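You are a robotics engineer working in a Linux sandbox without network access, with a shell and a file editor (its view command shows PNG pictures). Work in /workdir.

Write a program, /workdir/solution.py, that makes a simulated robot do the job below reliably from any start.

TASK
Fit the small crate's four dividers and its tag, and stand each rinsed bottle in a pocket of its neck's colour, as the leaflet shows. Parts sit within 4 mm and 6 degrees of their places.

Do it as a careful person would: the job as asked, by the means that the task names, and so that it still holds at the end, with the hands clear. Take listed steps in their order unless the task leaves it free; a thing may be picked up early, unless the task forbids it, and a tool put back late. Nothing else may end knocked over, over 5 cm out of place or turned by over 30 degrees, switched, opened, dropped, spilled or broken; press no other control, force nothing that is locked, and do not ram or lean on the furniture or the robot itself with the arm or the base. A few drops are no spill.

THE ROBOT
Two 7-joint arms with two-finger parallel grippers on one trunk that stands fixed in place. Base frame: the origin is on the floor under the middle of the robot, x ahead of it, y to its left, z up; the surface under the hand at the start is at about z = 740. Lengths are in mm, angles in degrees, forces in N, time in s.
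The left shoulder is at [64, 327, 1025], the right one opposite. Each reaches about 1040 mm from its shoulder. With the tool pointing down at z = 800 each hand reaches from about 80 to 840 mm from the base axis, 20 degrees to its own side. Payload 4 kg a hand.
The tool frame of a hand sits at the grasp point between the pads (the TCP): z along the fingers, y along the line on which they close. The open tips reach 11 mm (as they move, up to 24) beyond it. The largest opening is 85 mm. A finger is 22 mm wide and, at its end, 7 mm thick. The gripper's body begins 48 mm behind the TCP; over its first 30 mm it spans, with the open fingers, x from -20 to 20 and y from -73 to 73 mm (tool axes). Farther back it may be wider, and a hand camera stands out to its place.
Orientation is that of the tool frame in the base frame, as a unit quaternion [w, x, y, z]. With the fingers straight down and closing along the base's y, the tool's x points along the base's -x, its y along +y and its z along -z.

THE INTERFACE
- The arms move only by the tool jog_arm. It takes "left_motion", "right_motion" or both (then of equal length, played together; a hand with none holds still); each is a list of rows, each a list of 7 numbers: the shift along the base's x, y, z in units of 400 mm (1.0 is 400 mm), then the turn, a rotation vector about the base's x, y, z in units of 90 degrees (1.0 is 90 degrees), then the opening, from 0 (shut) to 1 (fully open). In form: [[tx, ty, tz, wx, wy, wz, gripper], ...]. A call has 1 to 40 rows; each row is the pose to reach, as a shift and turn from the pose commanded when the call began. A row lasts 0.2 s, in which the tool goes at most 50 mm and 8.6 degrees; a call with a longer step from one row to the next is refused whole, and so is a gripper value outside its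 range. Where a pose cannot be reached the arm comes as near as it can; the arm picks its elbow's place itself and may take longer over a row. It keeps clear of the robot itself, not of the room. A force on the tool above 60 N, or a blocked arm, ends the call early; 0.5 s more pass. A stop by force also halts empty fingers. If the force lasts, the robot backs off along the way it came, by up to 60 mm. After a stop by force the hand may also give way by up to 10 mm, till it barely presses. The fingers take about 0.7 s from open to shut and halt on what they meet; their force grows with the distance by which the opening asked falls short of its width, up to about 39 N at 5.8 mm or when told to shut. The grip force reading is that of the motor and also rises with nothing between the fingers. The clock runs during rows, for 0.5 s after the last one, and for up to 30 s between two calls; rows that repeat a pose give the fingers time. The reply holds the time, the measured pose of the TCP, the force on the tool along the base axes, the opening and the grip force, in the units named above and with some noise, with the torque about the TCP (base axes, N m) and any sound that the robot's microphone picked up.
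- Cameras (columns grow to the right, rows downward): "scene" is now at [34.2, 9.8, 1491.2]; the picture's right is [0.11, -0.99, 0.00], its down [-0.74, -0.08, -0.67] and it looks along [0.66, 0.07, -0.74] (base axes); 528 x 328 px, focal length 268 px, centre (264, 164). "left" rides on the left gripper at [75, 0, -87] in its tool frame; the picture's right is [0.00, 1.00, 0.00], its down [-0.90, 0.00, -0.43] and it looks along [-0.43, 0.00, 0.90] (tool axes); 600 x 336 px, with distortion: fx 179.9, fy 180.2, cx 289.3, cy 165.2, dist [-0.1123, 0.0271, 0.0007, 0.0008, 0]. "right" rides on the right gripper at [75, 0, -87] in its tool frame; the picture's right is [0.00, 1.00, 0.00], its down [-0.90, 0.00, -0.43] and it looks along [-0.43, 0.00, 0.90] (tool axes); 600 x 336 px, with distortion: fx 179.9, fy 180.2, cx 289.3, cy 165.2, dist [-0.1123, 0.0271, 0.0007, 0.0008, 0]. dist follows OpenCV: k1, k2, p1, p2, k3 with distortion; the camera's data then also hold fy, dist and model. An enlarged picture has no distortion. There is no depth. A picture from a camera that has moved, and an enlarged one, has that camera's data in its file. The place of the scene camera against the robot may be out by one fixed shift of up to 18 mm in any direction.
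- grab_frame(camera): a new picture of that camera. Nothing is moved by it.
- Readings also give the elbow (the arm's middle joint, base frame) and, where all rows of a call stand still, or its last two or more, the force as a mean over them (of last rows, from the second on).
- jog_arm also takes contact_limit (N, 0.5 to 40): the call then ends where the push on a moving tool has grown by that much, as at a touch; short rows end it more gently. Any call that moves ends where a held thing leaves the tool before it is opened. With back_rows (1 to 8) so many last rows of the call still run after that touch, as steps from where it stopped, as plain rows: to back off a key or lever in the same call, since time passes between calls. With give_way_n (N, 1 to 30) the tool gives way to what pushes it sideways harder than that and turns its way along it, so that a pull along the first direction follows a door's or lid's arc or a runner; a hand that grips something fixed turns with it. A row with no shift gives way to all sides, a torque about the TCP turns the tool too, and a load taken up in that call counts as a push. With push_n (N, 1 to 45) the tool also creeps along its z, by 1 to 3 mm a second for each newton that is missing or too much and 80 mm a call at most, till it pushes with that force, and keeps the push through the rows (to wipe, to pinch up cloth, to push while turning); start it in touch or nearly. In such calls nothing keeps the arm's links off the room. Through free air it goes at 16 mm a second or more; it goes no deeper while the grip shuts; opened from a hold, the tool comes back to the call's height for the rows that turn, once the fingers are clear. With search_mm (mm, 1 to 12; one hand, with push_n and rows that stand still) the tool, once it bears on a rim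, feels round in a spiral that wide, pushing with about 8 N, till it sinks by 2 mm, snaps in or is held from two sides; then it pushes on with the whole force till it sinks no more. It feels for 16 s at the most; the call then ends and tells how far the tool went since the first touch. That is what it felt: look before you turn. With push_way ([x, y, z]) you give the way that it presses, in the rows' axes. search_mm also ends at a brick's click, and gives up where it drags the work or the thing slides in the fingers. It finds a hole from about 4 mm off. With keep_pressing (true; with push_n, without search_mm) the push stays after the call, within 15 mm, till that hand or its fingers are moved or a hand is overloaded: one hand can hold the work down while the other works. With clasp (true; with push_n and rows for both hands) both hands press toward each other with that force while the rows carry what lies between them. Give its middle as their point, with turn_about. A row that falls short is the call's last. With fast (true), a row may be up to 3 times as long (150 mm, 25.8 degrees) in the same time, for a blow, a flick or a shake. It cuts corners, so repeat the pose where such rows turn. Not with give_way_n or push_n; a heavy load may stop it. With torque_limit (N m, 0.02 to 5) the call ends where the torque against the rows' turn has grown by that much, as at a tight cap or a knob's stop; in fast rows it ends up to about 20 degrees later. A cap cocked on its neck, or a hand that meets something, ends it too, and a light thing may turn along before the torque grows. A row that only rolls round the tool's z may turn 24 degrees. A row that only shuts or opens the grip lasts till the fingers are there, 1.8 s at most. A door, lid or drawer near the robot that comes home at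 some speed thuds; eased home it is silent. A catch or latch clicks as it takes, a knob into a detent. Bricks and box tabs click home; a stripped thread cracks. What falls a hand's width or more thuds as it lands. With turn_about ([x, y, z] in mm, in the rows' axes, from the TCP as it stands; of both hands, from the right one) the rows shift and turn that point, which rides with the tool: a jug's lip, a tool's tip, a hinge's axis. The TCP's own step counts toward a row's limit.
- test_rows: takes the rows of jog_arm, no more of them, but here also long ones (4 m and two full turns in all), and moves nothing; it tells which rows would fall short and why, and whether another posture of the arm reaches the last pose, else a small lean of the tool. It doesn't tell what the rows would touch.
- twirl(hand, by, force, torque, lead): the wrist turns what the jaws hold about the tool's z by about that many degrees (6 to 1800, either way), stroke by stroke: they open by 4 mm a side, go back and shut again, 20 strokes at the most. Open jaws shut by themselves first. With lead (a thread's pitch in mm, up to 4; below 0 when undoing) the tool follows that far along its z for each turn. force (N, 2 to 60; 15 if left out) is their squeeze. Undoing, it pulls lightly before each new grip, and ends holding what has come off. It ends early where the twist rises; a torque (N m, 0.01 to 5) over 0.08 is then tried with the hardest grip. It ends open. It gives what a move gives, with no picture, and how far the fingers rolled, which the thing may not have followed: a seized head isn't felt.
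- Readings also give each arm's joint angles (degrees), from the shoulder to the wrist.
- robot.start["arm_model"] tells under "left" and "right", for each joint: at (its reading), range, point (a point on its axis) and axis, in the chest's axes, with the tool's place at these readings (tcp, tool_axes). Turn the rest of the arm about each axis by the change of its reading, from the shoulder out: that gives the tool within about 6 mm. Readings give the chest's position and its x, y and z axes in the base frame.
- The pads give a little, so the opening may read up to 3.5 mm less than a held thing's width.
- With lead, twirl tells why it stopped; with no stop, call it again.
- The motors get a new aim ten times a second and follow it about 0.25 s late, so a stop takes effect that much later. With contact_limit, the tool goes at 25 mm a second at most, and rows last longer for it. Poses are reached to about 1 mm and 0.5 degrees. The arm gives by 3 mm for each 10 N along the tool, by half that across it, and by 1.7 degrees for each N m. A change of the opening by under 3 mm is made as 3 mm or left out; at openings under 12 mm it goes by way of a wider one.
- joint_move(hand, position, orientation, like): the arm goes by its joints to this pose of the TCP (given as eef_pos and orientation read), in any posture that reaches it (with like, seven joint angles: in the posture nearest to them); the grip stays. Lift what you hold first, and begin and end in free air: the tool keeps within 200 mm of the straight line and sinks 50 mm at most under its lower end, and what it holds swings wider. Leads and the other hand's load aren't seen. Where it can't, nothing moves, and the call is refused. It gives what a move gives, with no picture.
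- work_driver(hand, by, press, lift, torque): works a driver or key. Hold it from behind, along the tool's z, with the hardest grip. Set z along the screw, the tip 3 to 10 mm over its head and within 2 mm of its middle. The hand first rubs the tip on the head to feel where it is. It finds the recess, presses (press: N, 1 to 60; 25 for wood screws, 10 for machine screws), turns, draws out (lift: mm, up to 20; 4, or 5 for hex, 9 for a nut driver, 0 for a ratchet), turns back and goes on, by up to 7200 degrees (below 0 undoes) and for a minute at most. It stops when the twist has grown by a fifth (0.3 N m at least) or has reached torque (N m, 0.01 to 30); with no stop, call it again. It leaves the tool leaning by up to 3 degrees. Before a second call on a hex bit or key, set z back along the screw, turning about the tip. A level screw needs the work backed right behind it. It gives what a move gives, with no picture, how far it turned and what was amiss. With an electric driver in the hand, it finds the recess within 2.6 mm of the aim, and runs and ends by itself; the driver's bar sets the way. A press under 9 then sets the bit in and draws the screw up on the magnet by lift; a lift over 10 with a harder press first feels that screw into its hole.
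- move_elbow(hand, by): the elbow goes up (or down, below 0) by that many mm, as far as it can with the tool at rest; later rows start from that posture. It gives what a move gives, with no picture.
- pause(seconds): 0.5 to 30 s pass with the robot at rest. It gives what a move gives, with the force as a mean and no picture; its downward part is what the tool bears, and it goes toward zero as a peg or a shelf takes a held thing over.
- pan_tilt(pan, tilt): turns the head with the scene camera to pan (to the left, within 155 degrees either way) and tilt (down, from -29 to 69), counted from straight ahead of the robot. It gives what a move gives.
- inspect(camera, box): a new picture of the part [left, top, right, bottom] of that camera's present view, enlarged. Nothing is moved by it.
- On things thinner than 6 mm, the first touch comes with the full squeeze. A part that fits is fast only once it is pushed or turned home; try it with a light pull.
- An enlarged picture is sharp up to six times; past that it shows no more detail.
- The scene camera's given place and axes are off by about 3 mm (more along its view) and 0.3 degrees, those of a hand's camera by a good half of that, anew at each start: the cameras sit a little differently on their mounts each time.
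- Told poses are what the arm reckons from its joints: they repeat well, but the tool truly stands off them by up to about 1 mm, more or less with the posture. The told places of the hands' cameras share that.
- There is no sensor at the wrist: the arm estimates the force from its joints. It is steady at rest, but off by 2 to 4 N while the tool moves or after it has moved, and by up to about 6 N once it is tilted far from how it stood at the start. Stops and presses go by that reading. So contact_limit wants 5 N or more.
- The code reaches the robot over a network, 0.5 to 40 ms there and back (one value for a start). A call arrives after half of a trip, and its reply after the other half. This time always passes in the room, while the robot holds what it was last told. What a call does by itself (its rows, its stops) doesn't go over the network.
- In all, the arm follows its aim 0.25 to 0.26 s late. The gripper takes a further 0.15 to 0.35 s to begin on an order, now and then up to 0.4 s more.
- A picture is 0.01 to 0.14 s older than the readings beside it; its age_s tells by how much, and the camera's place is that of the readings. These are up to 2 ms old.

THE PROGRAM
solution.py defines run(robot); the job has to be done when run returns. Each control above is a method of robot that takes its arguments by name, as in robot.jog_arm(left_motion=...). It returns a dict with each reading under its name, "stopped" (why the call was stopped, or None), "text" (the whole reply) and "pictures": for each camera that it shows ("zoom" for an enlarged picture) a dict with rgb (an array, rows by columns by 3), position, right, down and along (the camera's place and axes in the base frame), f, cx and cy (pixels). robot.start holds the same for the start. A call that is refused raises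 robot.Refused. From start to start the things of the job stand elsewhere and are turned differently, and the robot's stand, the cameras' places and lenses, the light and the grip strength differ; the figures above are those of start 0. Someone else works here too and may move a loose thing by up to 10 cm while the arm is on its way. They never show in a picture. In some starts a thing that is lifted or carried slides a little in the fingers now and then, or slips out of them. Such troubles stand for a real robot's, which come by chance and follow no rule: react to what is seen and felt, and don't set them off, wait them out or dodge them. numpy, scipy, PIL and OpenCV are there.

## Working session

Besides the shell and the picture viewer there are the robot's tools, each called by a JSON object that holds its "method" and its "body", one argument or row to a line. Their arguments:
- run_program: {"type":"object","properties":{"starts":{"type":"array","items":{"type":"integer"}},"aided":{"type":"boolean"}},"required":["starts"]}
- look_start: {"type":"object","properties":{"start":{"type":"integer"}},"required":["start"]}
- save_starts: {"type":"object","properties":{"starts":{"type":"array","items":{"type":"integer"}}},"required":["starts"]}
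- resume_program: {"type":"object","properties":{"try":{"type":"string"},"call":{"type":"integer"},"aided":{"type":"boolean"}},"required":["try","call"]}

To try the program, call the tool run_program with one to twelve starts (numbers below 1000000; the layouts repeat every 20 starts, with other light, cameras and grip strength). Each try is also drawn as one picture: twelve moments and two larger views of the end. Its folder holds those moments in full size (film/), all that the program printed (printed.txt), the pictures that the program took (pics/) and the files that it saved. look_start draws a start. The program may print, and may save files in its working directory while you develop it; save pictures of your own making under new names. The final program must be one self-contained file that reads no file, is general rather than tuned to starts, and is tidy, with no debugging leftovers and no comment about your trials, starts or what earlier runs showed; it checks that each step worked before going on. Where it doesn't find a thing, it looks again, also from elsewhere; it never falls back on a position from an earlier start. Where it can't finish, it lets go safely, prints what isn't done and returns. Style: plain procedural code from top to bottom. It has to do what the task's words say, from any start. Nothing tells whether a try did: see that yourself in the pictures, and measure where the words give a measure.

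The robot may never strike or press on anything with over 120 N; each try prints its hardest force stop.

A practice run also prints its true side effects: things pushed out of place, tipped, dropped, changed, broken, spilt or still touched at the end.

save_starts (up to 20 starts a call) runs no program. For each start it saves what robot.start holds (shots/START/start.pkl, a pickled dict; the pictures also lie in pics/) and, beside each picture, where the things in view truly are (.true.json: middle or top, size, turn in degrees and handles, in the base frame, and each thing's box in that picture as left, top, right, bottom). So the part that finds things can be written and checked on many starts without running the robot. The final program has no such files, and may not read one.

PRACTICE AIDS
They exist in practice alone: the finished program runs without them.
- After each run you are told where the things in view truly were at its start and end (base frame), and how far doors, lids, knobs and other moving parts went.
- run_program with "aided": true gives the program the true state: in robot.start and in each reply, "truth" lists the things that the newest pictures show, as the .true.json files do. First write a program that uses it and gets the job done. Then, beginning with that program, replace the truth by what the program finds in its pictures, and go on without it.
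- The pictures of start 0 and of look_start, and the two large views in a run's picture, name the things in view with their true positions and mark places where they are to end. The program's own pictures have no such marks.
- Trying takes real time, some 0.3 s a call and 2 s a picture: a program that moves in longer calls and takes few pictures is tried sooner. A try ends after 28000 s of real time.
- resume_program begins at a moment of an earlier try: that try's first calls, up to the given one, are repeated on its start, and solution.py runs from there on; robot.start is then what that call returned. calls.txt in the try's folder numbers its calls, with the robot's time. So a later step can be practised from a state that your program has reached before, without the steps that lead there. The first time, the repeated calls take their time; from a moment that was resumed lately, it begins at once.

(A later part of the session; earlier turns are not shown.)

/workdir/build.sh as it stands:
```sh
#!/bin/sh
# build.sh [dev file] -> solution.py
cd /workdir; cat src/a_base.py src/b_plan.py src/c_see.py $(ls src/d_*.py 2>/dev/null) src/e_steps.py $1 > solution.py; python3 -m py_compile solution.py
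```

View /workdir/v/m2.png

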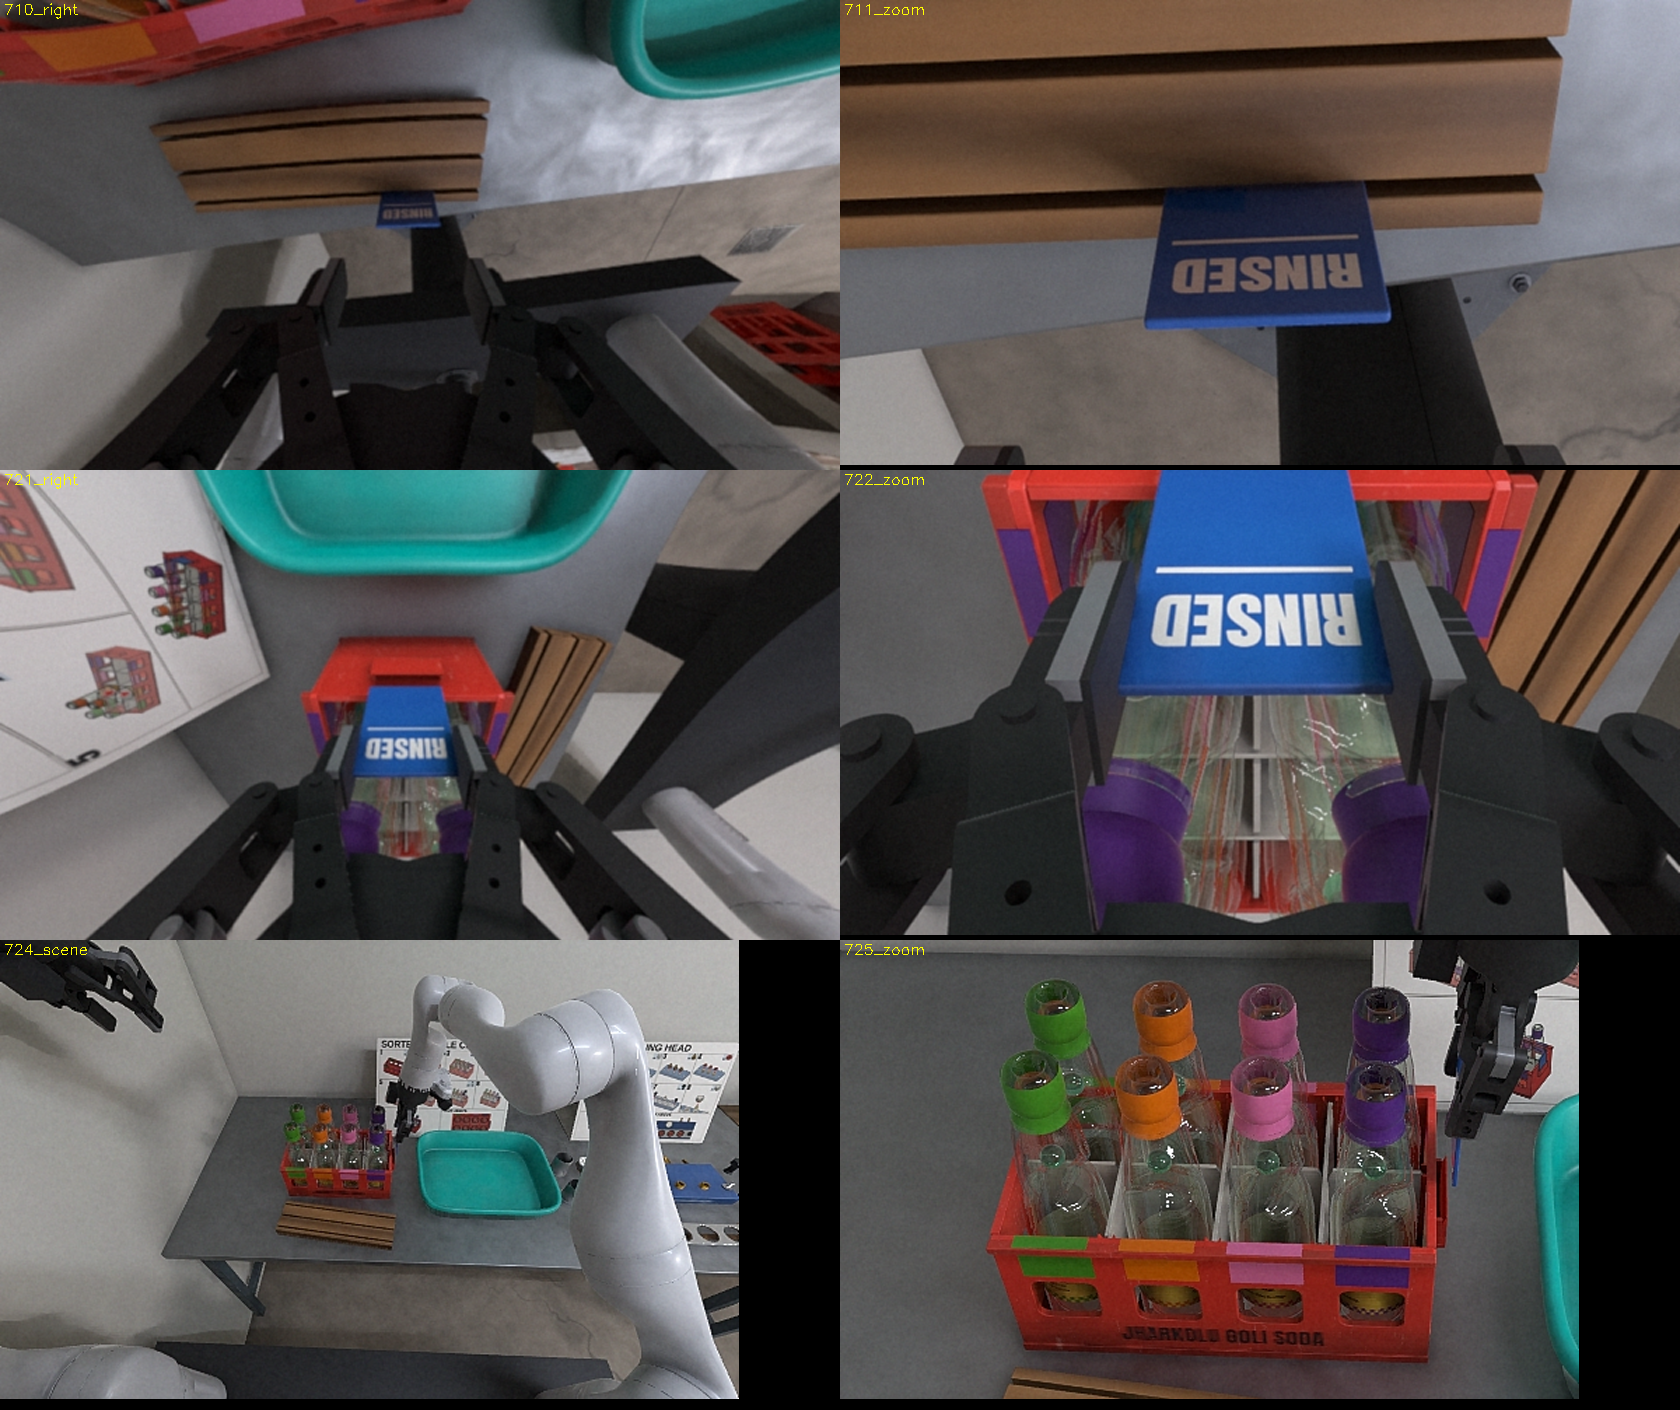

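```bash
cd /workdir && cp solution.py sol_021.py && ./build.sh src/dev.py && sed -n 1,156p src/dev.py | cut -c1-220 | head -160
```

```text
# ======== development hooks ========
import pickle, time, os
D = {"truth": [], "log": [], "n": 0, "shots": [], "known": [], "depth": 0, "fits": []}
_call = call
np.set_printoptions(precision=1, suppress=True, linewidth=220)
OUT = open("log.txt", "w")


def say(*a):
    print(*a, file=OUT, flush=True)


_print = print


def print(*a, **k):
    if "file" not in k:
        _print(*a, file=OUT, flush=True)
    _print(*a, **k)


def note_truth(truth):
    for t in truth:
        c = np.array(t["centre"], float)
        D["truth"] = [u for u in D["truth"] if not (u["name"] == t["name"] and np.linalg.norm(u["centre"] - c) < 12)] + [t]
        if not any(u["name"] == t["name"] and np.linalg.norm(u["centre"] - c) < 6 for u in D["known"]):
            near = [h for h in HANDS if "load" in S and S["load"][h] and np.linalg.norm(pose(h)[0] - c) < 130]
            inside = "crate" in W and box_distance(c - 20 * UP, *W["boxes"]["crate"]) < 3 and t["name"] != "small crate"
            if D["n"] > 30:
                say("HELD" if near else "INSIDE" if inside else "NEW", t["name"], t["centre"], t.get("yaw"), t.get("tilt"),
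                    (c - pose(near[0])[0]) @ pose(near[0])[1] if near else "", "call", D["n"])
            D["known"].append(t)


def call(control, **a):
    r = _call(control, **a)
    D["n"] += 1
    if control in ("grab_frame", "inspect"):
        name = "zoom" if control == "inspect" else a["camera"]
        D["shots"].append(dict({k: v for k, v in r["pictures"][name].items() if k != "rgb"}, camera=a["camera"], name=name, n=D["n"]))
        note_truth(r.get("truth", []))
    if control in ("jog_arm", "joint_move"):
        h = a.get("hand") or ("left" if "left_motion" in a else "right")
        say(f"  #{D['n']} t={r['time']} {control[:3]} {h[0]} p={r[h+'_eef_pos']} F={r[h+'_contact_force']} M={r[h+'_moment']} o={r[h+'_opening']} q={np.round(r[h+'_joint angles']).astype(int).tolist()}",
            "lim" if "contact_limit" in a else "", (r["stopped"] or "")[:90])
        extra = [l for l in r["text"].split("\n") if "sound" in l or "short" in l or "heard" in l]
        if extra: say("     TEXT", extra)
    return r


_fit = fit


def fit(*a):
    r = _fit(*a); D["fits"].append(r); return r


def nearest(name, p):
    ts = [t for t in D["truth"] if t["name"] == name]
    return min(ts, key=lambda t: np.linalg.norm(np.array(t["centre"])[:2] - p[:2])) if ts else None


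def off(place, name, back=0.0):
    t = nearest(name, place)
    if t is None: return "-"
    e = np.array([place[0] - t["centre"][0], place[1] - t["centre"][1], 0]) @ yawed(t["yaw"]) + [back, 0, 0]
    return np.array([e[0], e[1], (place[2] - t["yaw"] + 90) % 180 - 90])


def boff(b):
    t = nearest(b["colour"] + "-necked bottle", b["foot"] + 114 * b["axis"])
    return "-" if t is None else b["foot"] + 114 * b["axis"] - t["centre"]


def report(kind, a):
    q = " ".join(f"{r[2]:.2f}" for r in D["fits"][-4:])
    if kind == "survey":
        say("SURVEY crate", W.get("crate"), off(W["crate"], "small crate", 4.5) if "crate" in W else "", "plates", len(W["plates"]), "tag", W["tag"], "scene", S["errors"]["scene"][:3],
            "bottles", len(W["bottles"]), *[f"{b['colour'][:2]}{'S' if is_upright(b) else 'L'}{boff(b)}" for b in W["bottles"] if "side" not in b])
    if kind == "calibrate":
        say("CALIB", a[0], np.array2string(S["errors"][a[0]], precision=2), "crate", off(W["crate"], "small crate", 4.5), "scene", S["errors"]["scene"][:3], q)
    if kind == "see_crate":
        say("CRATE", a[0], (S["load"][a[0]] or {}).get("what"), off(W["crate"], "small crate", 4.5), q, "SCENE" * (len(D["fits"]) > 2))
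    if kind == "see_plate":
        say("PLATE", off(a[1]["place"], "long divider" if a[1]["length"] == LONG else "short divider"), q, D["fits"][-1][1] if D["fits"] else "")
    if kind == "see_plate" and a[1]["leans"]:
        say("LEAN", a[1]["slot"], slot_lean(a[1]["slot"], a[1]["place"]), "top", round(a[1]["top"], 1))
    if kind == "see_bottle":
        b = a[1]; miss = min(np.linalg.norm((b["foot"] - pocket(W["crate"], b["colour"], s))[:2]) for s in (1, -1))
        say("BOTTLE", a[0], b["colour"], b["foot"], boff(b), f"{max([r[2] for r in D['fits']] + [0]):.2f}", f"MISS {miss:.1f}" if miss < 30 and b["foot"][2] < 760 else "")
    if kind == "see_tag":
        say("TAG", off(W["tag"], "crate tag"), q)
    if kind == "divider_shows":
        say("DIVIDER", q, D["fits"][-1][0] - a[2])


def logged(kind):
    inner = globals()[kind]

    def outer(*a, **k):
        first = len(D["shots"]); D["fits"] = []
        if kind != "divider_shows": D["truth"] = []
        entry = pickle.loads(pickle.dumps(dict(kind=kind, n=D["n"], world=W, errors=S["errors"], args=[x for x in a if not (isinstance(x, dict) and "rgb" in x)],
                                               load={h: (S["load"][h] or {}).get("what") for h in HANDS})))
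        try:
            return inner(*a, **k)
        finally:
            report(kind, a)
            D["log"].append(dict(entry, first=first, last=len(D["shots"]), truth=D["truth"], now={k: v for k, v in S["now"].items() if k not in ("pictures", "text", "arm_model", "truth")}))
            pickle.dump(dict(log=D["log"], shots=D["shots"], gains=S["gains"]), open("log.pkl", "wb"))
    globals()[kind] = outer


for kind in ("seek_divider", "survey", "calibrate", "see_crate", "see_plate", "see_bottle", "see_tag", "divider_shows"):
    logged(kind)

_attempt = attempt
_clear = clear_hands


def clear_hands():
    import sys, traceback
    e = sys.exc_info()[1]
    if e is not None and not isinstance(e, Setback): print("UNEXPECTED", traceback.format_exc()[-900:])
    _clear()




def attempt(what, step, *a):
    say("=====", what, "t", S["now"]["time"], "cpu", round(time.process_time()))
    return _attempt(what, step, *a)


_choose = choose


def choose(hand, routes, costs, width, spare=None):
    b = _choose(hand, routes, costs, width, spare)
    say("CHOOSE", hand, len(routes), "->", b[0], "cost", round(float(b[2]), 1), "prior", None if b[0] is None else round(float(costs[b[0]]), 1), b[1])
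    return b


_run = run


def run(robot):
    _run(robot)
    say("FINAL PICTURE", D["n"])
    try:
        call("pan_tilt", pan=2.0, tilt=50.0)
        crate_pictures("scene")
    except Exception as e:
        say("final picture failed", e)
```

{"method": "run_program", "body": {
  "starts": [219,203,201],
  "aided": true
}}

```text
start 219: the program ran to its end; ended at 967 s after 705 calls; force stops 0; side effects: none; picture: runs/022_start219/film.png
truly, at the start (base frame, mm): small crate middle [617.0, 112.0, 800.0], turned -90.0 degrees; long divider middle [481.0, 109.0, 803.0], turned -97.0 degrees; short divider middle [457.0, 192.0, 803.0], turned -97.0 degrees; short divider middle [438.0, 33.0, 803.0], turned -97.0 degrees; short divider middle [423.0, 196.0, 803.0], turned -97.0 degrees; crate tag middle [404.0, 37.0, 785.0], turned -97.0 degrees; green-necked bottle middle [608.0, -249.0, 772.0], turned 90.0 degrees; green-necked bottle middle [660.0, 328.0, 854.0], turned 139.0 degrees; orange-necked bottle middle [608.0, -401.0, 772.0], turned -90.0 degrees; orange-necked bottle middle [484.0, 361.0, 854.0], turned 1.0 degrees; pink-necked bottle middle [616.0, -173.0, 772.0], turned 90.0 degrees; pink-necked bottle middle [648.0, 518.0, 854.0], turned -166.0 degrees; purple-necked bottle middle [616.0, -325.0, 772.0], turned 90.0 degrees; purple-necked bottle middle [495.0, 477.0, 854.0], turned 163.0 degrees; small tub middle [612.0, -287.0, 775.0], turned -90.0 degrees; divider rack middle [447.0, 113.0, 753.0], turned -97.0 degrees
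truly, at the end (base frame, mm): small crate middle [617.0, 112.0, 800.0], turned -90.0 degrees; long divider middle [617.0, 116.0, 801.0], turned -91.0 degrees; short divider middle [617.0, 47.0, 801.0], turned 0.0 degrees; short divider middle [618.0, 186.0, 801.0], turned 180.0 degrees; short divider middle [617.0, 116.0, 801.0], turned 180.0 degrees; crate tag middle [617.0, -31.0, 852.0], turned 179.0 degrees; green-necked bottle middle [583.0, 220.0, 860.0], turned -11.0 degrees; green-necked bottle middle [652.0, 219.0, 860.0], turned 132.0 degrees; orange-necked bottle middle [582.0, 151.0, 860.0], turned 94.0 degrees; orange-necked bottle middle [653.0, 151.0, 860.0], turned -43.0 degrees; pink-necked bottle middle [584.0, 83.0, 860.0], turned 159.0 degrees; pink-necked bottle middle [651.0, 83.0, 860.0], turned 24.0 degrees; purple-necked bottle middle [582.0, 15.0, 860.0], turned 124.0 degrees; purple-necked bottle middle [651.0, 13.0, 860.0], turned 90.0 degrees
truly, parts that move: marble slides from 0 (shut) to 53 (open) mm: -0 at the start, -0 to -0 on the way, -0 at the end
Setback with pink bottle 1: the pink bottle does not stay in the middle of its pocket
The dividers, the bottles and the tag are in the crate.

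start 203: the program ran to its end; ended at 815 s after 570 calls; force stops 0; side effects: none; picture: runs/022_start203/film.png
truly, at the start (base frame, mm): small crate middle [778.0, 255.0, 800.0], turned -87.0 degrees; long divider middle [567.0, 181.0, 803.0], turned -69.0 degrees; short divider middle [507.0, 244.0, 803.0], turned -69.0 degrees; short divider middle [564.0, 95.0, 803.0], turned -69.0 degrees; short divider middle [475.0, 232.0, 803.0], turned -69.0 degrees; crate tag middle [532.0, 83.0, 785.0], turned -69.0 degrees; green-necked bottle middle [588.0, -172.0, 772.0], turned 98.0 degrees; green-necked bottle middle [641.0, 549.0, 854.0], turned 113.0 degrees; orange-necked bottle middle [610.0, -322.0, 772.0], turned -82.0 degrees; orange-necked bottle middle [612.0, 385.0, 854.0], turned 149.0 degrees; pink-necked bottle middle [585.0, -96.0, 772.0], turned 98.0 degrees; pink-necked bottle middle [738.0, 480.0, 854.0], turned 174.0 degrees; purple-necked bottle middle [607.0, -246.0, 772.0], turned 98.0 degrees; purple-necked bottle middle [520.0, 393.0, 854.0], turned 68.0 degrees; small tub middle [598.0, -209.0, 775.0], turned -82.0 degrees; divider rack middle [535.0, 169.0, 753.0], turned -69.0 degrees
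truly, at the end (base frame, mm): small crate middle [717.0, 274.0, 800.0], turned -102.0 degrees; long divider middle [719.0, 279.0, 801.0], turned 78.0 degrees; short divider middle [719.0, 279.0, 801.0], turned -12.0 degrees; short divider middle [733.0, 347.0, 801.0], turned 168.0 degrees; short divider middle [705.0, 212.0, 801.0], turned -12.0 degrees; crate tag middle [688.0, 136.0, 852.0], turned -12.0 degrees; green-necked bottle middle [707.0, 387.0, 860.0], turned 5.0 degrees; green-necked bottle middle [774.0, 372.0, 860.0], turned 70.0 degrees; orange-necked bottle middle [694.0, 319.0, 860.0], turned 166.0 degrees; orange-necked bottle middle [761.0, 305.0, 860.0], turned 165.0 degrees; pink-necked bottle middle [678.0, 254.0, 860.0], turned 158.0 degrees; pink-necked bottle middle [743.0, 238.0, 860.0], turned -156.0 degrees; purple-necked bottle middle [663.0, 184.0, 860.0], turned -144.0 degrees; purple-necked bottle middle [731.0, 170.0, 860.0], turned 99.0 degrees
truly, parts that move: marble slides from 0 (shut) to 53 (open) mm: -0 at the start, -0 to -0 on the way, -0 at the end
The dividers, the bottles and the tag are in the crate.

start 201: the program ran to its end; ended at 818 s after 587 calls; force stops 0; side effects: none; picture: runs/022_start201/film.png
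truly, at the start (base frame, mm): small crate middle [639.0, 139.0, 800.0], turned 1.0 degrees; long divider middle [438.0, 137.0, 803.0], turned -94.0 degrees; short divider middle [409.0, 219.0, 803.0], turned -94.0 degrees; short divider middle [399.0, 59.0, 803.0], turned -94.0 degrees; short divider middle [375.0, 221.0, 803.0], turned -94.0 degrees; crate tag middle [365.0, 61.0, 785.0], turned -94.0 degrees; green-necked bottle middle [530.0, -214.0, 772.0], turned 87.0 degrees; green-necked bottle middle [461.0, 354.0, 854.0], turned 79.0 degrees; orange-necked bottle middle [521.0, -366.0, 772.0], turned -93.0 degrees; orange-necked bottle middle [356.0, 345.0, 854.0], turned 171.0 degrees; pink-necked bottle middle [542.0, -139.0, 772.0], turned 87.0 degrees; pink-necked bottle middle [577.0, 305.0, 854.0], turned 96.0 degrees; purple-necked bottle middle [533.0, -291.0, 772.0], turned 87.0 degrees; purple-necked bottle middle [371.0, 453.0, 854.0], turned -125.0 degrees; divider rack middle [404.0, 139.0, 753.0], turned -94.0 degrees; small tub middle [532.0, -253.0, 775.0], turned -93.0 degrees
truly, at the end (base frame, mm): small crate middle [638.0, 163.0, 800.0], turned 60.0 degrees; long divider middle [636.0, 159.0, 801.0], turned -120.0 degrees; short divider middle [636.0, 159.0, 801.0], turned -30.0 degrees; short divider middle [602.0, 99.0, 801.0], turned 150.0 degrees; short divider middle [670.0, 219.0, 801.0], turned 150.0 degrees; crate tag middle [710.0, 286.0, 852.0], turned 150.0 degrees; green-necked bottle middle [556.0, 86.0, 860.0], turned -27.0 degrees; green-necked bottle middle [614.0, 51.0, 860.0], turned 47.0 degrees; orange-necked bottle middle [589.0, 144.0, 860.0], turned 144.0 degrees; orange-necked bottle middle [650.0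, 113.0, 860.0], turned 148.0 degrees; pink-necked bottle middle [625.0, 206.0, 860.0], turned -138.0 degrees; pink-necked bottle middle [682.0, 171.0, 860.0], turned 110.0 degrees; purple-necked bottle middle [656.0, 265.0, 860.0], turned -161.0 degrees; purple-necked bottle middle [719.0, 231.0, 860.0], turned -130.0 degrees
truly, parts that move: marble slides from 0 (shut) to 53 (open) mm: -0 at the start, -0 to -0 on the way, -0 at the end
Setback with short divider 3: the divider is not where it was
The dividers, the bottles and the tag are in the crate.
```

```bash
cd /workdir && grep -E "CALIB" runs/022_start219/log.txt; sed -n '/===== the tag/,$p' runs/022_start219/log.txt | cut -c1-200; echo; sed -n '/===== pink bottle 1/,/===== pink bottle 2/p' runs/022_start219/log.txt | grep -v "marble" | cut -c1-130 | head -90
```

```text
CALIB right [-0.57  0.   -0.94 -0.05 -0.   -0.13] crate [ 0.5  2.2 -0.4] scene [-9.1  8.  13.5] 1.00 0.88 0.96
CALIB left [-0.44 -0.29 -5.33 -0.05  0.02  0.  ] crate [-0.3  0.9 -0.3] scene [-9.9  9.  12.8] 0.95 0.85 0.95
===== the tag t 888.0 cpu 40
  #652 t=889.1 jog l p=[590.2, 2.7, 1042.4] F=[-0.8, 0.7, 0.3] M=[-0.01, -0.09, 0.03] o=56.0 q=[30, 35, 4, 60, -9, 73, 31]  
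  #653 t=891.7 joi l p=[419.7, 329.4, 1301.3] F=[-1.6, -0.5, 0.1] M=[0.26, -0.28, 0.18] o=55.7 q=[0, -8, 1, 72, 0, 90, 0]  
CHOOSE left 12 -> None cost 1000.0 prior None None
CHOOSE right 12 -> 6 cost 23.8 prior 2.5 [ 39.9  34.4  -1.3  60.3  -6.7  92.  -47.9]
CHOOSE right 12 -> 6 cost 23.8 prior 2.5 [ 39.9  34.4  -1.3  60.3  -6.7  92.  -47.9]
  #654 t=894.4 jog r p=[420.2, -328.7, 1301.2] F=[-0.3, -2.5, 1.5] M=[0.37, 0.15, 0.14] o=62.1 q=[-4, -8, -3, 72, 0, 90, 1]  
  #655 t=897.5 joi r p=[424.8, 36.0, 1041.7] F=[-0.9, -1.7, 0.2] M=[0.25, -0.21, -0.08] o=62.1 q=[39, 34, -3, 60, -6, 92, -48]  
  #656 t=899.0 jog r p=[424.7, 35.4, 908.4] F=[-1.7, 0.0, 0.4] M=[-0.02, -0.3, 0.07] o=62.1 q=[39, 40, -3, 76, -6, 71, -46]  
TAG [ 0.7  1.4 -0.3] 0.75
  #660 t=901.3 jog r p=[418.8, 34.4, 878.7] F=[-2.9, -0.4, 0.5] M=[-0.02, -0.5, -0.01] o=62.1 q=[39, 41, -3, 80, -6, 66, -46]  
  #661 t=902.4 jog r p=[414.1, 35.2, 855.6] F=[-2.2, 0.2, -0.7] M=[-0.16, -0.36, -0.01] o=62.1 q=[40, 42, -3, 82, -6, 62, -46]  
  #662 t=904.4 jog r p=[408.4, 35.7, 819.9] F=[-2.1, 0.5, 0.1] M=[-0.17, -0.25, -0.14] o=62.1 q=[40, 45, -3, 85, -6, 57, -46] lim 
  #663 t=906.4 jog r p=[408.5, 35.7, 819.8] F=[-2.2, 0.5, 0.2] M=[-0.17, -0.26, -0.15] o=49.9 q=[40, 45, -3, 85, -6, 57, -46]  
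  #664 t=908.7 jog r p=[408.2, 35.9, 1060.0] F=[-2.1, -1.1, -0.5] M=[0.18, -0.24, -0.06] o=49.9 q=[40, 32, -3, 60, -6, 94, -50]  
  #665 t=912.4 jog r p=[617.2, -62.2, 1060.1] F=[0.7, -2.3, 0.8] M=[0.28, 0.03, -0.06] o=49.9 q=[26, 42, 15, 43, -20, 93, -107]  
  #666 t=914.1 jog r p=[617.4, -43.5, 940.0] F=[-2.2, -1.5, -0.3] M=[0.09, -0.43, -0.02] o=49.9 q=[29, 45, 14, 59, -20, 74, -104]  
HELD crate tag [617.0, -39.0, 906.0] -180.0 0 [ 1.   0.1 34.3] call 668
CRATE right the tag [-0.   0.8 -0.3] 0.19 0.19 0.64 0.64 SCENE
  #673 t=917.5 jog r p=[617.2, -39.5, 920.5] F=[-1.8, -0.6, -0.5] M=[0.0, -0.31, 0.04] o=49.9 q=[29, 46, 14, 61, -21, 71, -104]  
  #674 t=918.7 jog r p=[618.0, -33.7, 921.3] F=[-2.6, -3.6, 1.3] M=[-0.17, -0.34, -0.09] o=49.9 q=[30, 47, 14, 60, -20, 72, -105]  
  #675 t=920.5 jog r p=[617.7, -33.7, 911.9] F=[-2.8, -3.8, 2.2] M=[-0.05, -0.31, 0.02] o=49.9 q=[30, 47, 14, 61, -21, 70, -104] lim stopped in row 7 (right hand): the force on the tool changed by as 
  #676 t=921.6 jog r p=[616.9, -32.4, 919.4] F=[-2.2, -4.8, 0.2] M=[-0.28, -0.26, -0.12] o=49.9 q=[30, 47, 14, 60, -21, 72, -105]  
  #677 t=922.7 jog r p=[617.8, -31.6, 921.1] F=[-1.7, -4.7, 1.2] M=[-0.24, -0.14, -0.08] o=49.9 q=[30, 47, 14, 59, -21, 72, -105]  
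  #678 t=924.8 jog r p=[618.0, -31.1, 912.0] F=[-1.8, -3.0, 1.6] M=[-0.07, -0.13, 0.04] o=49.9 q=[30, 48, 14, 60, -21, 71, -104] lim stopped in row 8 (right hand): the force on the tool changed by as 
  #679 t=925.9 jog r p=[618.7, -30.9, 920.4] F=[-1.9, -4.4, -0.9] M=[-0.04, -0.17, -0.12] o=49.9 q=[29, 47, 14, 60, -21, 72, -104]  
  #680 t=927.0 jog r p=[615.1, -30.4, 921.1] F=[-1.3, 0.6, 0.3] M=[-0.11, -0.13, 0.0] o=49.9 q=[30, 47, 14, 60, -21, 72, -104]  
  #681 t=929.2 jog r p=[616.3, -31.2, 907.7] F=[-1.5, 0.6, 2.0] M=[0.09, -0.17, -0.21] o=49.9 q=[30, 47, 14, 62, -21, 70, -104] lim stopped in row 9 (right hand): the force on the tool changed by as m
  #682 t=930.4 jog r p=[616.0, -32.8, 921.6] F=[-2.3, -0.6, 0.1] M=[0.03, -0.3, -0.06] o=49.9 q=[30, 46, 14, 61, -20, 71, -104]  
  #683 t=931.5 jog r p=[617.6, -31.5, 920.8] F=[-0.9, -0.9, 0.9] M=[0.08, -0.09, 0.01] o=49.9 q=[30, 47, 14, 60, -21, 72, -104]  
  #684 t=934.0 jog r p=[617.3, -31.9, 904.6] F=[-0.2, -3.6, 0.6] M=[0.26, 0.08, 0.07] o=49.9 q=[30, 48, 14, 62, -21, 69, -104] lim stopped in row 10 (right hand): the force on the tool changed by as m
  #685 t=935.1 jog r p=[617.0, -29.9, 921.5] F=[-1.5, -3.1, 1.2] M=[0.02, -0.29, -0.12] o=49.9 q=[30, 47, 14, 60, -20, 72, -105]  
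  #686 t=936.2 jog r p=[616.8, -31.8, 921.8] F=[-0.2, -2.1, 0.6] M=[0.22, -0.03, 0.0] o=49.9 q=[30, 47, 14, 60, -21, 72, -104]  
  #687 t=938.5 jog r p=[617.4, -31.5, 908.1] F=[-1.9, 0.6, 3.1] M=[-0.15, -0.26, -0.04] o=49.9 q=[30, 48, 14, 61, -21, 70, -104] lim stopped in row 9 (right hand): the force on the tool changed by as 
  #688 t=939.7 jog r p=[617.1, -34.2, 920.6] F=[-0.9, -0.4, -0.8] M=[0.01, -0.25, -0.02] o=49.9 q=[30, 47, 14, 60, -21, 72, -104]  
  #689 t=940.8 jog r p=[618.8, -33.3, 920.9] F=[-2.1, -0.2, 1.4] M=[-0.11, -0.43, -0.03] o=49.9 q=[30, 47, 14, 60, -21, 72, -104]  
  #690 t=942.7 jog r p=[618.4, -32.5, 911.9] F=[-3.0, -0.8, 0.2] M=[0.13, -0.48, 0.02] o=49.9 q=[30, 48, 14, 60, -21, 71, -104] lim stopped in row 7 (right hand): the force on the tool changed by as m
  #691 t=943.8 jog r p=[619.6, -32.2, 920.4] F=[-0.4, -1.2, 0.7] M=[0.15, -0.1, 0.02] o=49.9 q=[30, 47, 14, 59, -21, 72, -105]  
  #692 t=945.0 jog r p=[615.5, -32.0, 920.3] F=[-1.1, -1.1, 0.2] M=[0.18, -0.12, 0.02] o=49.9 q=[30, 47, 14, 60, -21, 72, -104]  
  #693 t=947.9 jog r p=[615.9, -32.9, 893.9] F=[-0.2, -2.5, 5.3] M=[0.08, -0.07, -0.02] o=49.9 q=[30, 48, 14, 64, -21, 67, -103] lim 
  #694 t=949.2 jog r p=[614.9, -31.9, 891.8] F=[0.1, -0.5, 0.1] M=[0.05, 0.02, 0.07] o=62.1 q=[30, 48, 14, 63, -22, 67, -104]  
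  #695 t=950.5 jog r p=[615.6, -32.5, 932.3] F=[-0.7, -1.3, -0.3] M=[0.13, -0.18, -0.12] o=62.1 q=[30, 46, 14, 59, -21, 73, -105]  
  #696 t=952.0 jog r p=[615.6, -32.4, 931.3] F=[-0.3, -0.5, -0.4] M=[0.0, -0.13, -0.1] o=0.0 q=[30, 46, 14, 59, -21, 73, -105]  
  #697 t=953.1 jog r p=[617.4, -33.3, 931.6] F=[0.1, -1.6, -0.3] M=[0.13, -0.06, -0.07] o=0.0 q=[30, 46, 14, 59, -21, 73, -105]  
  #698 t=955.5 jog r p=[617.4, -32.4, 913.9] F=[-2.1, -1.1, 2.5] M=[0.0, -0.34, -0.01] o=0.0 q=[30, 47, 14, 61, -21, 70, -104] lim stopped in row 9 (right hand): the force on the tool changed by as mu
  #699 t=956.8 jog r p=[617.2, -32.9, 944.3] F=[-2.0, -1.1, 0.2] M=[0.05, -0.36, -0.1] o=0.0 q=[30, 46, 14, 58, -20, 75, -106]  
  #700 t=958.3 jog r p=[617.3, -33.7, 1041.1] F=[-0.5, -0.4, 0.8] M=[-0.1, -0.13, -0.02] o=0.0 q=[29, 44, 15, 43, -20, 91, -110]  
  #701 t=964.5 joi r p=[419.6, -328.8, 1301.6] F=[0.4, -1.5, 0.0] M=[0.19, 0.05, 0.15] o=0.0 q=[3, -8, 2, 72, 1, 90, 0]  
The dividers, the bottles and the tag are in the crate.
FINAL PICTURE 701
INSIDE crate tag [617.0, -31.0, 852.0] 179.0 0  call 704

===== pink bottle 1 t 462.9 cpu 24
  #332 t=464.1 jog l p=[593.7, 141.9, 1041.8] F=[-1.1, -0.6, -0.6] M=[0.03, -0.09, 0.11] o=56.8 q=[18, 27, 4, 74, -9, 67, 32]  
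CHOOSE left 196 -> 183 cost 45.0 prior 19.8 [ 20.1  50.6  35.7  47.4  13.1  90.  -92.8]
  #333 t=467.6 joi l p=[419.2, 329.2, 1301.1] F=[-1.2, -2.3, -0.1] M=[0.41, -0.07, 0.14] o=56.8 q=[0, -8, 0, 72, 0, 90, 0]  
  #334 t=473.0 joi l p=[657.3, 444.4, 1039.2] F=[-0.5, 0.1, 1.0] M=[-0.25, 0.02, 0.01] o=56.8 q=[20, 50, 35, 47, 14, 90, -93]  
  #335 t=474.1 jog l p=[657.2, 444.4, 1024.9] F=[0.8, -0.2, 1.1] M=[-0.16, 0.25, 0.24] o=56.8 q=[20, 51, 35, 49, 14, 88, -94]  
BOTTLE left pink [647.4 519.2 740.1] [-0.6  1.2  0.1] 1.00 
  #339 t=476.6 jog l p=[647.3, 519.5, 1024.8] F=[1.0, -0.2, 0.8] M=[-0.05, 0.03, 0.14] o=56.8 q=[15, 48, 35, 54, 14, 81, -89]  
  #340 t=477.9 jog l p=[647.6, 519.5, 990.9] F=[0.6, -1.2, 1.2] M=[-0.08, 0.19, 0.15] o=56.8 q=[15, 50, 35, 58, 14, 77, -92]  
  #341 t=479.8 jog l p=[647.4, 519.4, 954.9] F=[1.1, 1.1, 3.0] M=[-0.4, 0.11, 0.22] o=56.8 q=[16, 52, 35, 62, 14, 72, -94] lim 
  #342 t=481.6 jog l p=[647.5, 519.4, 955.2] F=[0.7, 1.1, 3.0] M=[-0.42, 0.08, 0.21] o=35.2 q=[16, 52, 35, 62, 14, 72, -94]  
  #343 t=483.4 jog l p=[646.7, 519.5, 1095.4] F=[0.5, -0.2, -3.1] M=[-0.21, 0.14, 0.0] o=35.2 q=[13, 47, 36, 44, 14, 91, -84]  
  #344 t=487.7 jog l p=[459.3, 180.6, 1095.4] F=[-0.5, -1.9, -4.7] M=[0.16, -0.05, 0.13] o=35.2 q=[53, -8, 17, 118, 35, 39, -52]  
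  #345 t=490.5 jog l p=[540.6, 60.1, 1094.7] F=[-1.8, 0.4, -4.5] M=[-0.19, -0.11, 0.19] o=35.2 q=[45, 9, 27, 102, -32, 37, 44]  
  #346 t=492.5 jog l p=[652.8, 82.2, 1094.7] F=[-1.3, 0.1, -5.1] M=[-0.26, -0.06, 0.09] o=35.2 q=[16, 33, 19, 67, -50, 74, 83]  
HELD pink-necked bottle [653.0, 84.0, 993.0] 25.0 1 [-67.2  -0.9  76.7] call 348
CRATE left the pink bottle [ 0.6  1.8 -0.3] 0.23 0.23 
  #350 t=494.8 jog l p=[653.1, 81.6, 1094.6] F=[-1.5, 0.0, -5.3] M=[-0.27, -0.1, 0.11] o=35.2 q=[16, 33, 19, 67, -50, 74, 83]  
  #351 t=498.3 jog l p=[653.2, 81.3, 1060.8] F=[-1.0, -1.1, -2.0] M=[-0.06, 0.04, 0.19] o=35.2 q=[16, 34, 18, 71, -52, 69, 87] lim
  #352 t=499.6 jog l p=[652.6, 81.6, 1094.9] F=[0.0, 0.4, -6.0] M=[-0.31, 0.17, 0.04] o=35.2 q=[16, 33, 18, 67, -50, 73, 82]  
  #353 t=500.7 jog l p=[653.4, 77.3, 1094.8] F=[-0.7, 0.7, -5.3] M=[-0.32, 0.03, 0.07] o=35.2 q=[16, 33, 18, 66, -50, 73, 82]  
  #354 t=508.6 jog l p=[653.4, 77.3, 962.3] F=[0.1, 0.6, -3.4] M=[-0.36, 0.03, -0.21] o=35.2 q=[15, 39, 14, 81, -56, 58, 98] lim s
  #355 t=509.9 jog l p=[653.4, 77.3, 962.5] F=[-0.4, 0.8, -1.2] M=[-0.32, -0.04, -0.16] o=56.3 q=[15, 39, 14, 81, -56, 58, 98]  
  #356 t=511.4 jog l p=[652.6, 77.5, 1032.5] F=[-0.6, 1.0, -2.1] M=[-0.27, -0.04, -0.04] o=56.3 q=[15, 35, 15, 75, -52, 65, 89]  
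  #357 t=512.9 jog l p=[632.0, 145.9, 1031.2] F=[0.4, 0.7, -0.5] M=[-0.05, 0.19, -0.08] o=56.3 q=[9, 32, 17, 80, -52, 69, 98]  
INSIDE pink-necked bottle [655.0, 83.0, 860.0] 24.0 0  call 359
CRATE left None [ 0.8  1.5 -0.3] 0.39 0.40 
BOTTLE left pink [655.8  82.  746. ] [ 0.8 -1.   0. ] 0.73 MISS 3.2
  #364 t=516.6 jog l p=[654.9, 81.5, 1031.1] F=[-1.0, 2.1, -0.9] M=[-0.28, 0.02, 0.17] o=56.3 q=[15, 36, 15, 74, -52, 66, 90]  
  #365 t=518.0 jog l p=[655.2, 82.2, 997.2] F=[-0.6, 0.1, 0.0] M=[0.17, 0.21, 0.05] o=56.3 q=[14, 37, 14, 77, -53, 62, 94]  
  #366 t=519.9 jog l p=[655.9, 82.3, 960.4] F=[-0.4, 0.5, 0.5] M=[-0.04, 0.12, 0.08] o=56.3 q=[14, 40, 14, 80, -56, 59, 99] lim 
  #367 t=521.8 jog l p=[655.6, 82.3, 960.7] F=[-0.5, 0.5, 0.8] M=[-0.03, 0.14, 0.12] o=35.2 q=[14, 40, 14, 80, -56, 59, 99]  
  #368 t=522.9 jog l p=[655.6, 82.1, 966.4] F=[-1.1, 0.2, -3.8] M=[0.01, 0.1, 0.1] o=35.2 q=[14, 39, 14, 80, -56, 59, 98]  
  #369 t=524.0 jog l p=[652.4, 81.2, 967.0] F=[-0.3, 0.4, -4.8] M=[-0.09, 0.2, 0.09] o=35.2 q=[14, 39, 14, 81, -56, 59, 98]  
  #370 t=525.3 jog l p=[653.0, 81.5, 961.0] F=[-0.1, 0.0, 1.2] M=[-0.22, 0.05, 0.05] o=35.2 q=[14, 39, 13, 81, -56, 58, 99] lim 
  #371 t=527.5 jog l p=[652.9, 81.5, 961.2] F=[-0.7, -0.5, -2.0] M=[-0.14, -0.04, 0.04] o=56.8 q=[14, 39, 13, 81, -56, 58, 99]  
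  #372 t=529.0 jog l p=[652.3, 81.3, 1028.2] F=[-0.8, 1.2, -2.3] M=[-0.23, -0.04, 0.01] o=56.8 q=[14, 35, 15, 75, -52, 65, 90]  
  #373 t=530.3 jog l p=[631.7, 149.6, 1031.4] F=[-0.2, -0.3, -1.0] M=[-0.08, 0.01, 0.21] o=56.8 q=[8, 32, 16, 80, -52, 68, 97]  
CRATE left None [ 0.5  1.5 -0.2] 0.40 0.40 
BOTTLE left pink [655.2  82.  746.1] [ 0.2 -1.   0.1] 0.77 MISS 2.5
  #380 t=533.9 jog l p=[655.0, 81.5, 1030.7] F=[0.3, 0.7, -0.6] M=[0.04, 0.03, -0.01] o=56.8 q=[14, 35, 15, 74, -51, 65, 89]  
  #381 t=535.2 jog l p=[655.8, 82.3, 997.3] F=[-0.7, 0.0, 0.1] M=[0.1, 0.08, 0.01] o=56.8 q=[14, 37, 13, 78, -53, 61, 93]  
  #382 t=537.2 jog l p=[655.3, 81.7, 960.8] F=[1.3, 0.4, -0.4] M=[0.02, 0.11, -0.07] o=56.8 q=[14, 39, 13, 81, -56, 58, 98] lim 
  #383 t=539.0 jog l p=[655.1, 81.7, 961.0] F=[1.2, 0.3, -0.2] M=[0.01, 0.1, -0.02] o=35.2 q=[14, 39, 13, 81, -56, 58, 98]  
  #384 t=540.1 jog l p=[655.9, 81.7, 965.2] F=[-0.8, 2.5, -4.9] M=[-0.2, 0.09, 0.11] o=34.7 q=[14, 39, 13, 80, -56, 59, 97]  
  #385 t=541.2 jog l p=[652.3, 82.2, 968.6] F=[-0.7, 1.4, -4.2] M=[-0.16, 0.05, 0.13] o=34.7 q=[14, 38, 13, 81, -55, 59, 98]  
  #386 t=542.8 jog l p=[653.3, 81.1, 961.7] F=[0.8, 0.6, 1.2] M=[-0.23, 0.04, 0.03] o=34.7 q=[14, 39, 13, 81, -56, 58, 98] lim 
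  #387 t=545.1 jog l p=[653.3, 81.3, 961.8] F=[0.7, 1.0, -1.9] M=[-0.28, 0.05, 0.01] o=56.3 q=[14, 39, 13, 81, -56, 58, 98]  
  #388 t=546.6 jog l p=[652.5, 80.8, 1029.1] F=[-0.3, 0.6, -1.8] M=[-0.18, -0.01, 0.07] o=56.3 q=[14, 35, 14, 75, -51, 64, 90]  
  #389 t=547.9 jog l p=[632.0, 148.8, 1030.4] F=[0.7, -0.9, -1.4] M=[-0.03, 0.07, 0.05] o=56.3 q=[8, 32, 15, 81, -52, 68, 98]  
CRATE left None [ 0.6  1.4 -0.2] 0.40 0.40 
BOTTLE left pink [656.   82.4 746.2] [ 1.  -0.6  0.2] 0.81 MISS 3.5
  #396 t=551.6 jog l p=[656.3, 82.0, 1030.4] F=[0.6, 0.1, 0.0] M=[0.13, 0.31, 0.11] o=56.3 q=[14, 35, 14, 74, -51, 65, 90]  
  #397 t=553.0 jog l p=[656.4, 82.3, 996.6] F=[0.1, 0.3, -1.0] M=[-0.2, 0.05, 0.02] o=56.3 q=[13, 37, 12, 77, -53, 62, 94]  
  #398 t=554.9 jog l p=[656.5, 82.1, 959.6] F=[-1.2, 0.4, -1.1] M=[0.04, -0.06, 0.25] o=56.3 q=[13, 39, 12, 80, -56, 58, 99] lim 
  #399 t=556.4 jog l p=[655.9, 82.0, 960.6] F=[-0.7, 0.4, 0.1] M=[0.04, 0.12, 0.04] o=35.2 q=[13, 39, 12, 80, -56, 58, 98]  
  #400 t=557.5 jog l p=[656.0, 81.9, 964.7] F=[0.1, 0.6, -5.1] M=[-0.03, 0.2, 0.01] o=34.7 q=[14, 39, 13, 80, -55, 58, 97]  
  #401 t=558.7 jog l p=[653.0, 80.6, 965.6] F=[0.4, 0.0, -6.6] M=[-0.22, 0.13, 0.04] o=34.7 q=[14, 38, 12, 81, -55, 57, 98]  
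  #402 t=560.0 jog l p=[653.8, 81.1, 961.4] F=[-0.4, 1.7, 3.3] M=[-0.22, 0.15, -0.06] o=34.7 q=[13, 39, 12, 81, -56, 58, 98] lim 
  #403 t=561.9 jog l p=[653.8, 81.0, 961.4] F=[-0.3, 1.0, -0.9] M=[-0.25, 0.01, -0.04] o=56.3 q=[13, 39, 12, 80, -55, 58, 98]  
  #404 t=563.4 jog l p=[652.9, 81.5, 1027.6] F=[0.0, 0.8, -1.3] M=[-0.31, 0.14, -0.1] o=56.3 q=[13, 35, 13, 75, -51, 65, 90]  
  #405 t=564.8 jog l p=[632.0, 149.8, 1031.4] F=[-0.5, 0.2, -0.2] M=[0.0, 0.09, 0.13] o=56.3 q=[8, 32, 14, 80, -51, 68, 97]  
CRATE left None [ 0.7  1.6 -0.3] 0.42 0.42 
BOTTLE left pink [654.5  84.1 746.2] [ 0.5 -0.9  0.2] 0.81 MISS 3.4
  #412 t=568.5 jog l p=[654.9, 83.2, 1031.5] F=[-0.4, 1.5, -0.7] M=[-0.21, 0.13, 0.02] o=56.3 q=[13, 35, 13, 74, -50, 65, 89]  
  #413 t=569.8 jog l p=[654.8, 84.1, 997.1] F=[0.8, -1.4, -1.0] M=[0.07, 0.0, -0.01] o=56.3 q=[12, 37, 12, 78, -52, 61, 93]  
  #414 t=571.8 jog l p=[654.6, 83.8, 961.1] F=[-1.6, 0.4, -0.2] M=[-0.01, 0.04, 0.27] o=56.3 q=[12, 39, 12, 81, -55, 58, 98] lim 
  #415 t=573.3 jog l p=[654.5, 83.7, 961.3] F=[-1.3, 0.5, 0.3] M=[-0.01, 0.07, 0.27] o=35.2 q=[12, 39, 12, 80, -55, 58, 98]  
  #416 t=574.5 jog l p=[655.2, 83.6, 966.1] F=[-0.3, -0.1, -5.5] M=[-0.24, 0.06, 0.09] o=34.7 q=[13, 39, 12, 80, -54, 58, 97]  
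  #417 t=575.6 jog l p=[653.0, 81.2, 968.7] F=[0.2, 0.5, -4.9] M=[-0.22, 0.24, -0.06] o=34.7 q=[13, 38, 12, 80, -54, 58, 97]  
  #418 t=577.1 jog l p=[653.2, 81.4, 961.7] F=[1.4, -0.4, 1.5] M=[-0.18, 0.37, -0.01] o=34.7 q=[12, 39, 11, 81, -55, 57, 98] lim 
  #419 t=579.5 jog l p=[653.2, 81.3, 961.8] F=[0.9, 0.0, -1.8] M=[-0.09, 0.19, 0.01] o=56.3 q=[12, 39, 11, 81, -55, 57, 98]  
  #420 t=581.0 jog l p=[652.6, 81.6, 1027.6] F=[0.7, 0.3, -1.4] M=[-0.19, 0.19, -0.22] o=56.3 q=[13, 35, 12, 76, -51, 64, 89]  
  #421 t=582.3 jog l p=[630.8, 149.3, 1031.4] F=[-0.9, -0.2, 0.8] M=[0.15, 0.1, -0.01] o=56.3 q=[7, 32, 14, 81, -51, 68, 97]  
CRATE left None [ 0.5  1.3 -0.3] 0.40 0.40 
BOTTLE left pink [656.   82.4 746.3] [ 1.  -0.6  0.3] 0.77 MISS 3.5
  #428 t=586.1 jog l p=[656.4, 81.4, 1031.0] F=[-1.4, 0.3, -0.3] M=[-0.07, -0.08, 0.17] o=56.3 q=[13, 35, 12, 74, -50, 65, 89]  
  #429 t=587.4 jog l p=[656.4, 81.9, 997.7] F=[-0.7, -0.2, -2.1] M=[-0.15, -0.03, 0.07] o=56.3 q=[12, 37, 11, 77, -52, 61, 93]  
  #430 t=589.4 jog l p=[655.7, 81.9, 961.1] F=[-1.2, 1.5, -0.3] M=[-0.19, -0.03, 0.12] o=56.3 q=[12, 39, 11, 81, -55, 58, 98] lim 
  #431 t=590.9 jog l p=[655.9, 82.3, 961.2] F=[-1.0, 1.7, 0.0] M=[-0.19, 0.02, 0.11] o=35.2 q=[12, 39, 11, 80, -55, 58, 98]  
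  #432 t=592.0 jog l p=[655.7, 81.8, 965.8] F=[-1.1, 2.2, -5.0] M=[-0.17, -0.06, 0.11] o=34.7 q=[12, 39, 11, 80, -54, 58, 97]  
  #433 t=593.1 jog l p=[652.5, 81.2, 968.1] F=[-1.0, 0.7, -3.8] M=[-0.02, -0.03, 0.19] o=34.7 q=[13, 38, 11, 81, -54, 58, 97]  
  #434 t=594.5 jog l p=[652.8, 81.2, 961.6] F=[0.1, 0.9, -0.9] M=[-0.2, -0.08, 0.08] o=34.7 q=[12, 39, 11, 81, -55, 57, 98] lim 
  #435 t=595.8 jog l p=[652.6, 81.8, 959.9] F=[-0.3, 0.3, -0.4] M=[0.01, -0.04, 0.02] o=56.3 q=[12, 39, 11, 82, -55, 57, 98]  
  #436 t=597.3 jog l p=[653.0, 81.8, 1030.4] F=[-0.8, 0.5, -2.7] M=[-0.39, -0.13, 0.02] o=56.3 q=[13, 35, 12, 75, -50, 64, 89]  
  #437 t=598.6 jog l p=[631.4, 149.3, 1031.8] F=[-0.2, 0.0, 0.6] M=[0.21, 0.17, -0.01] o=56.3 q=[7, 32, 13, 80, -51, 68, 96]  
CRATE left None [ 0.7  1.6 -0.2] 0.40 0.40 
BOTTLE left pink [656.1  82.6 746.4] [ 1.1 -0.4  0.4] 0.77 MISS 3.5
  #444 t=602.3 jog l p=[656.6, 82.0, 1031.3] F=[-1.4, 0.9, -1.2] M=[-0.3, -0.12, 0.04] o=56.3 q=[13, 35, 12, 74, -50, 65, 88]  
  #445 t=603.6 jog l p=[656.2, 82.9, 997.4] F=[-0.6, 0.2, -0.7] M=[-0.02, 0.18, 0.11] o=56.3 q=[12, 37, 11, 77, -51, 61, 92]  
```

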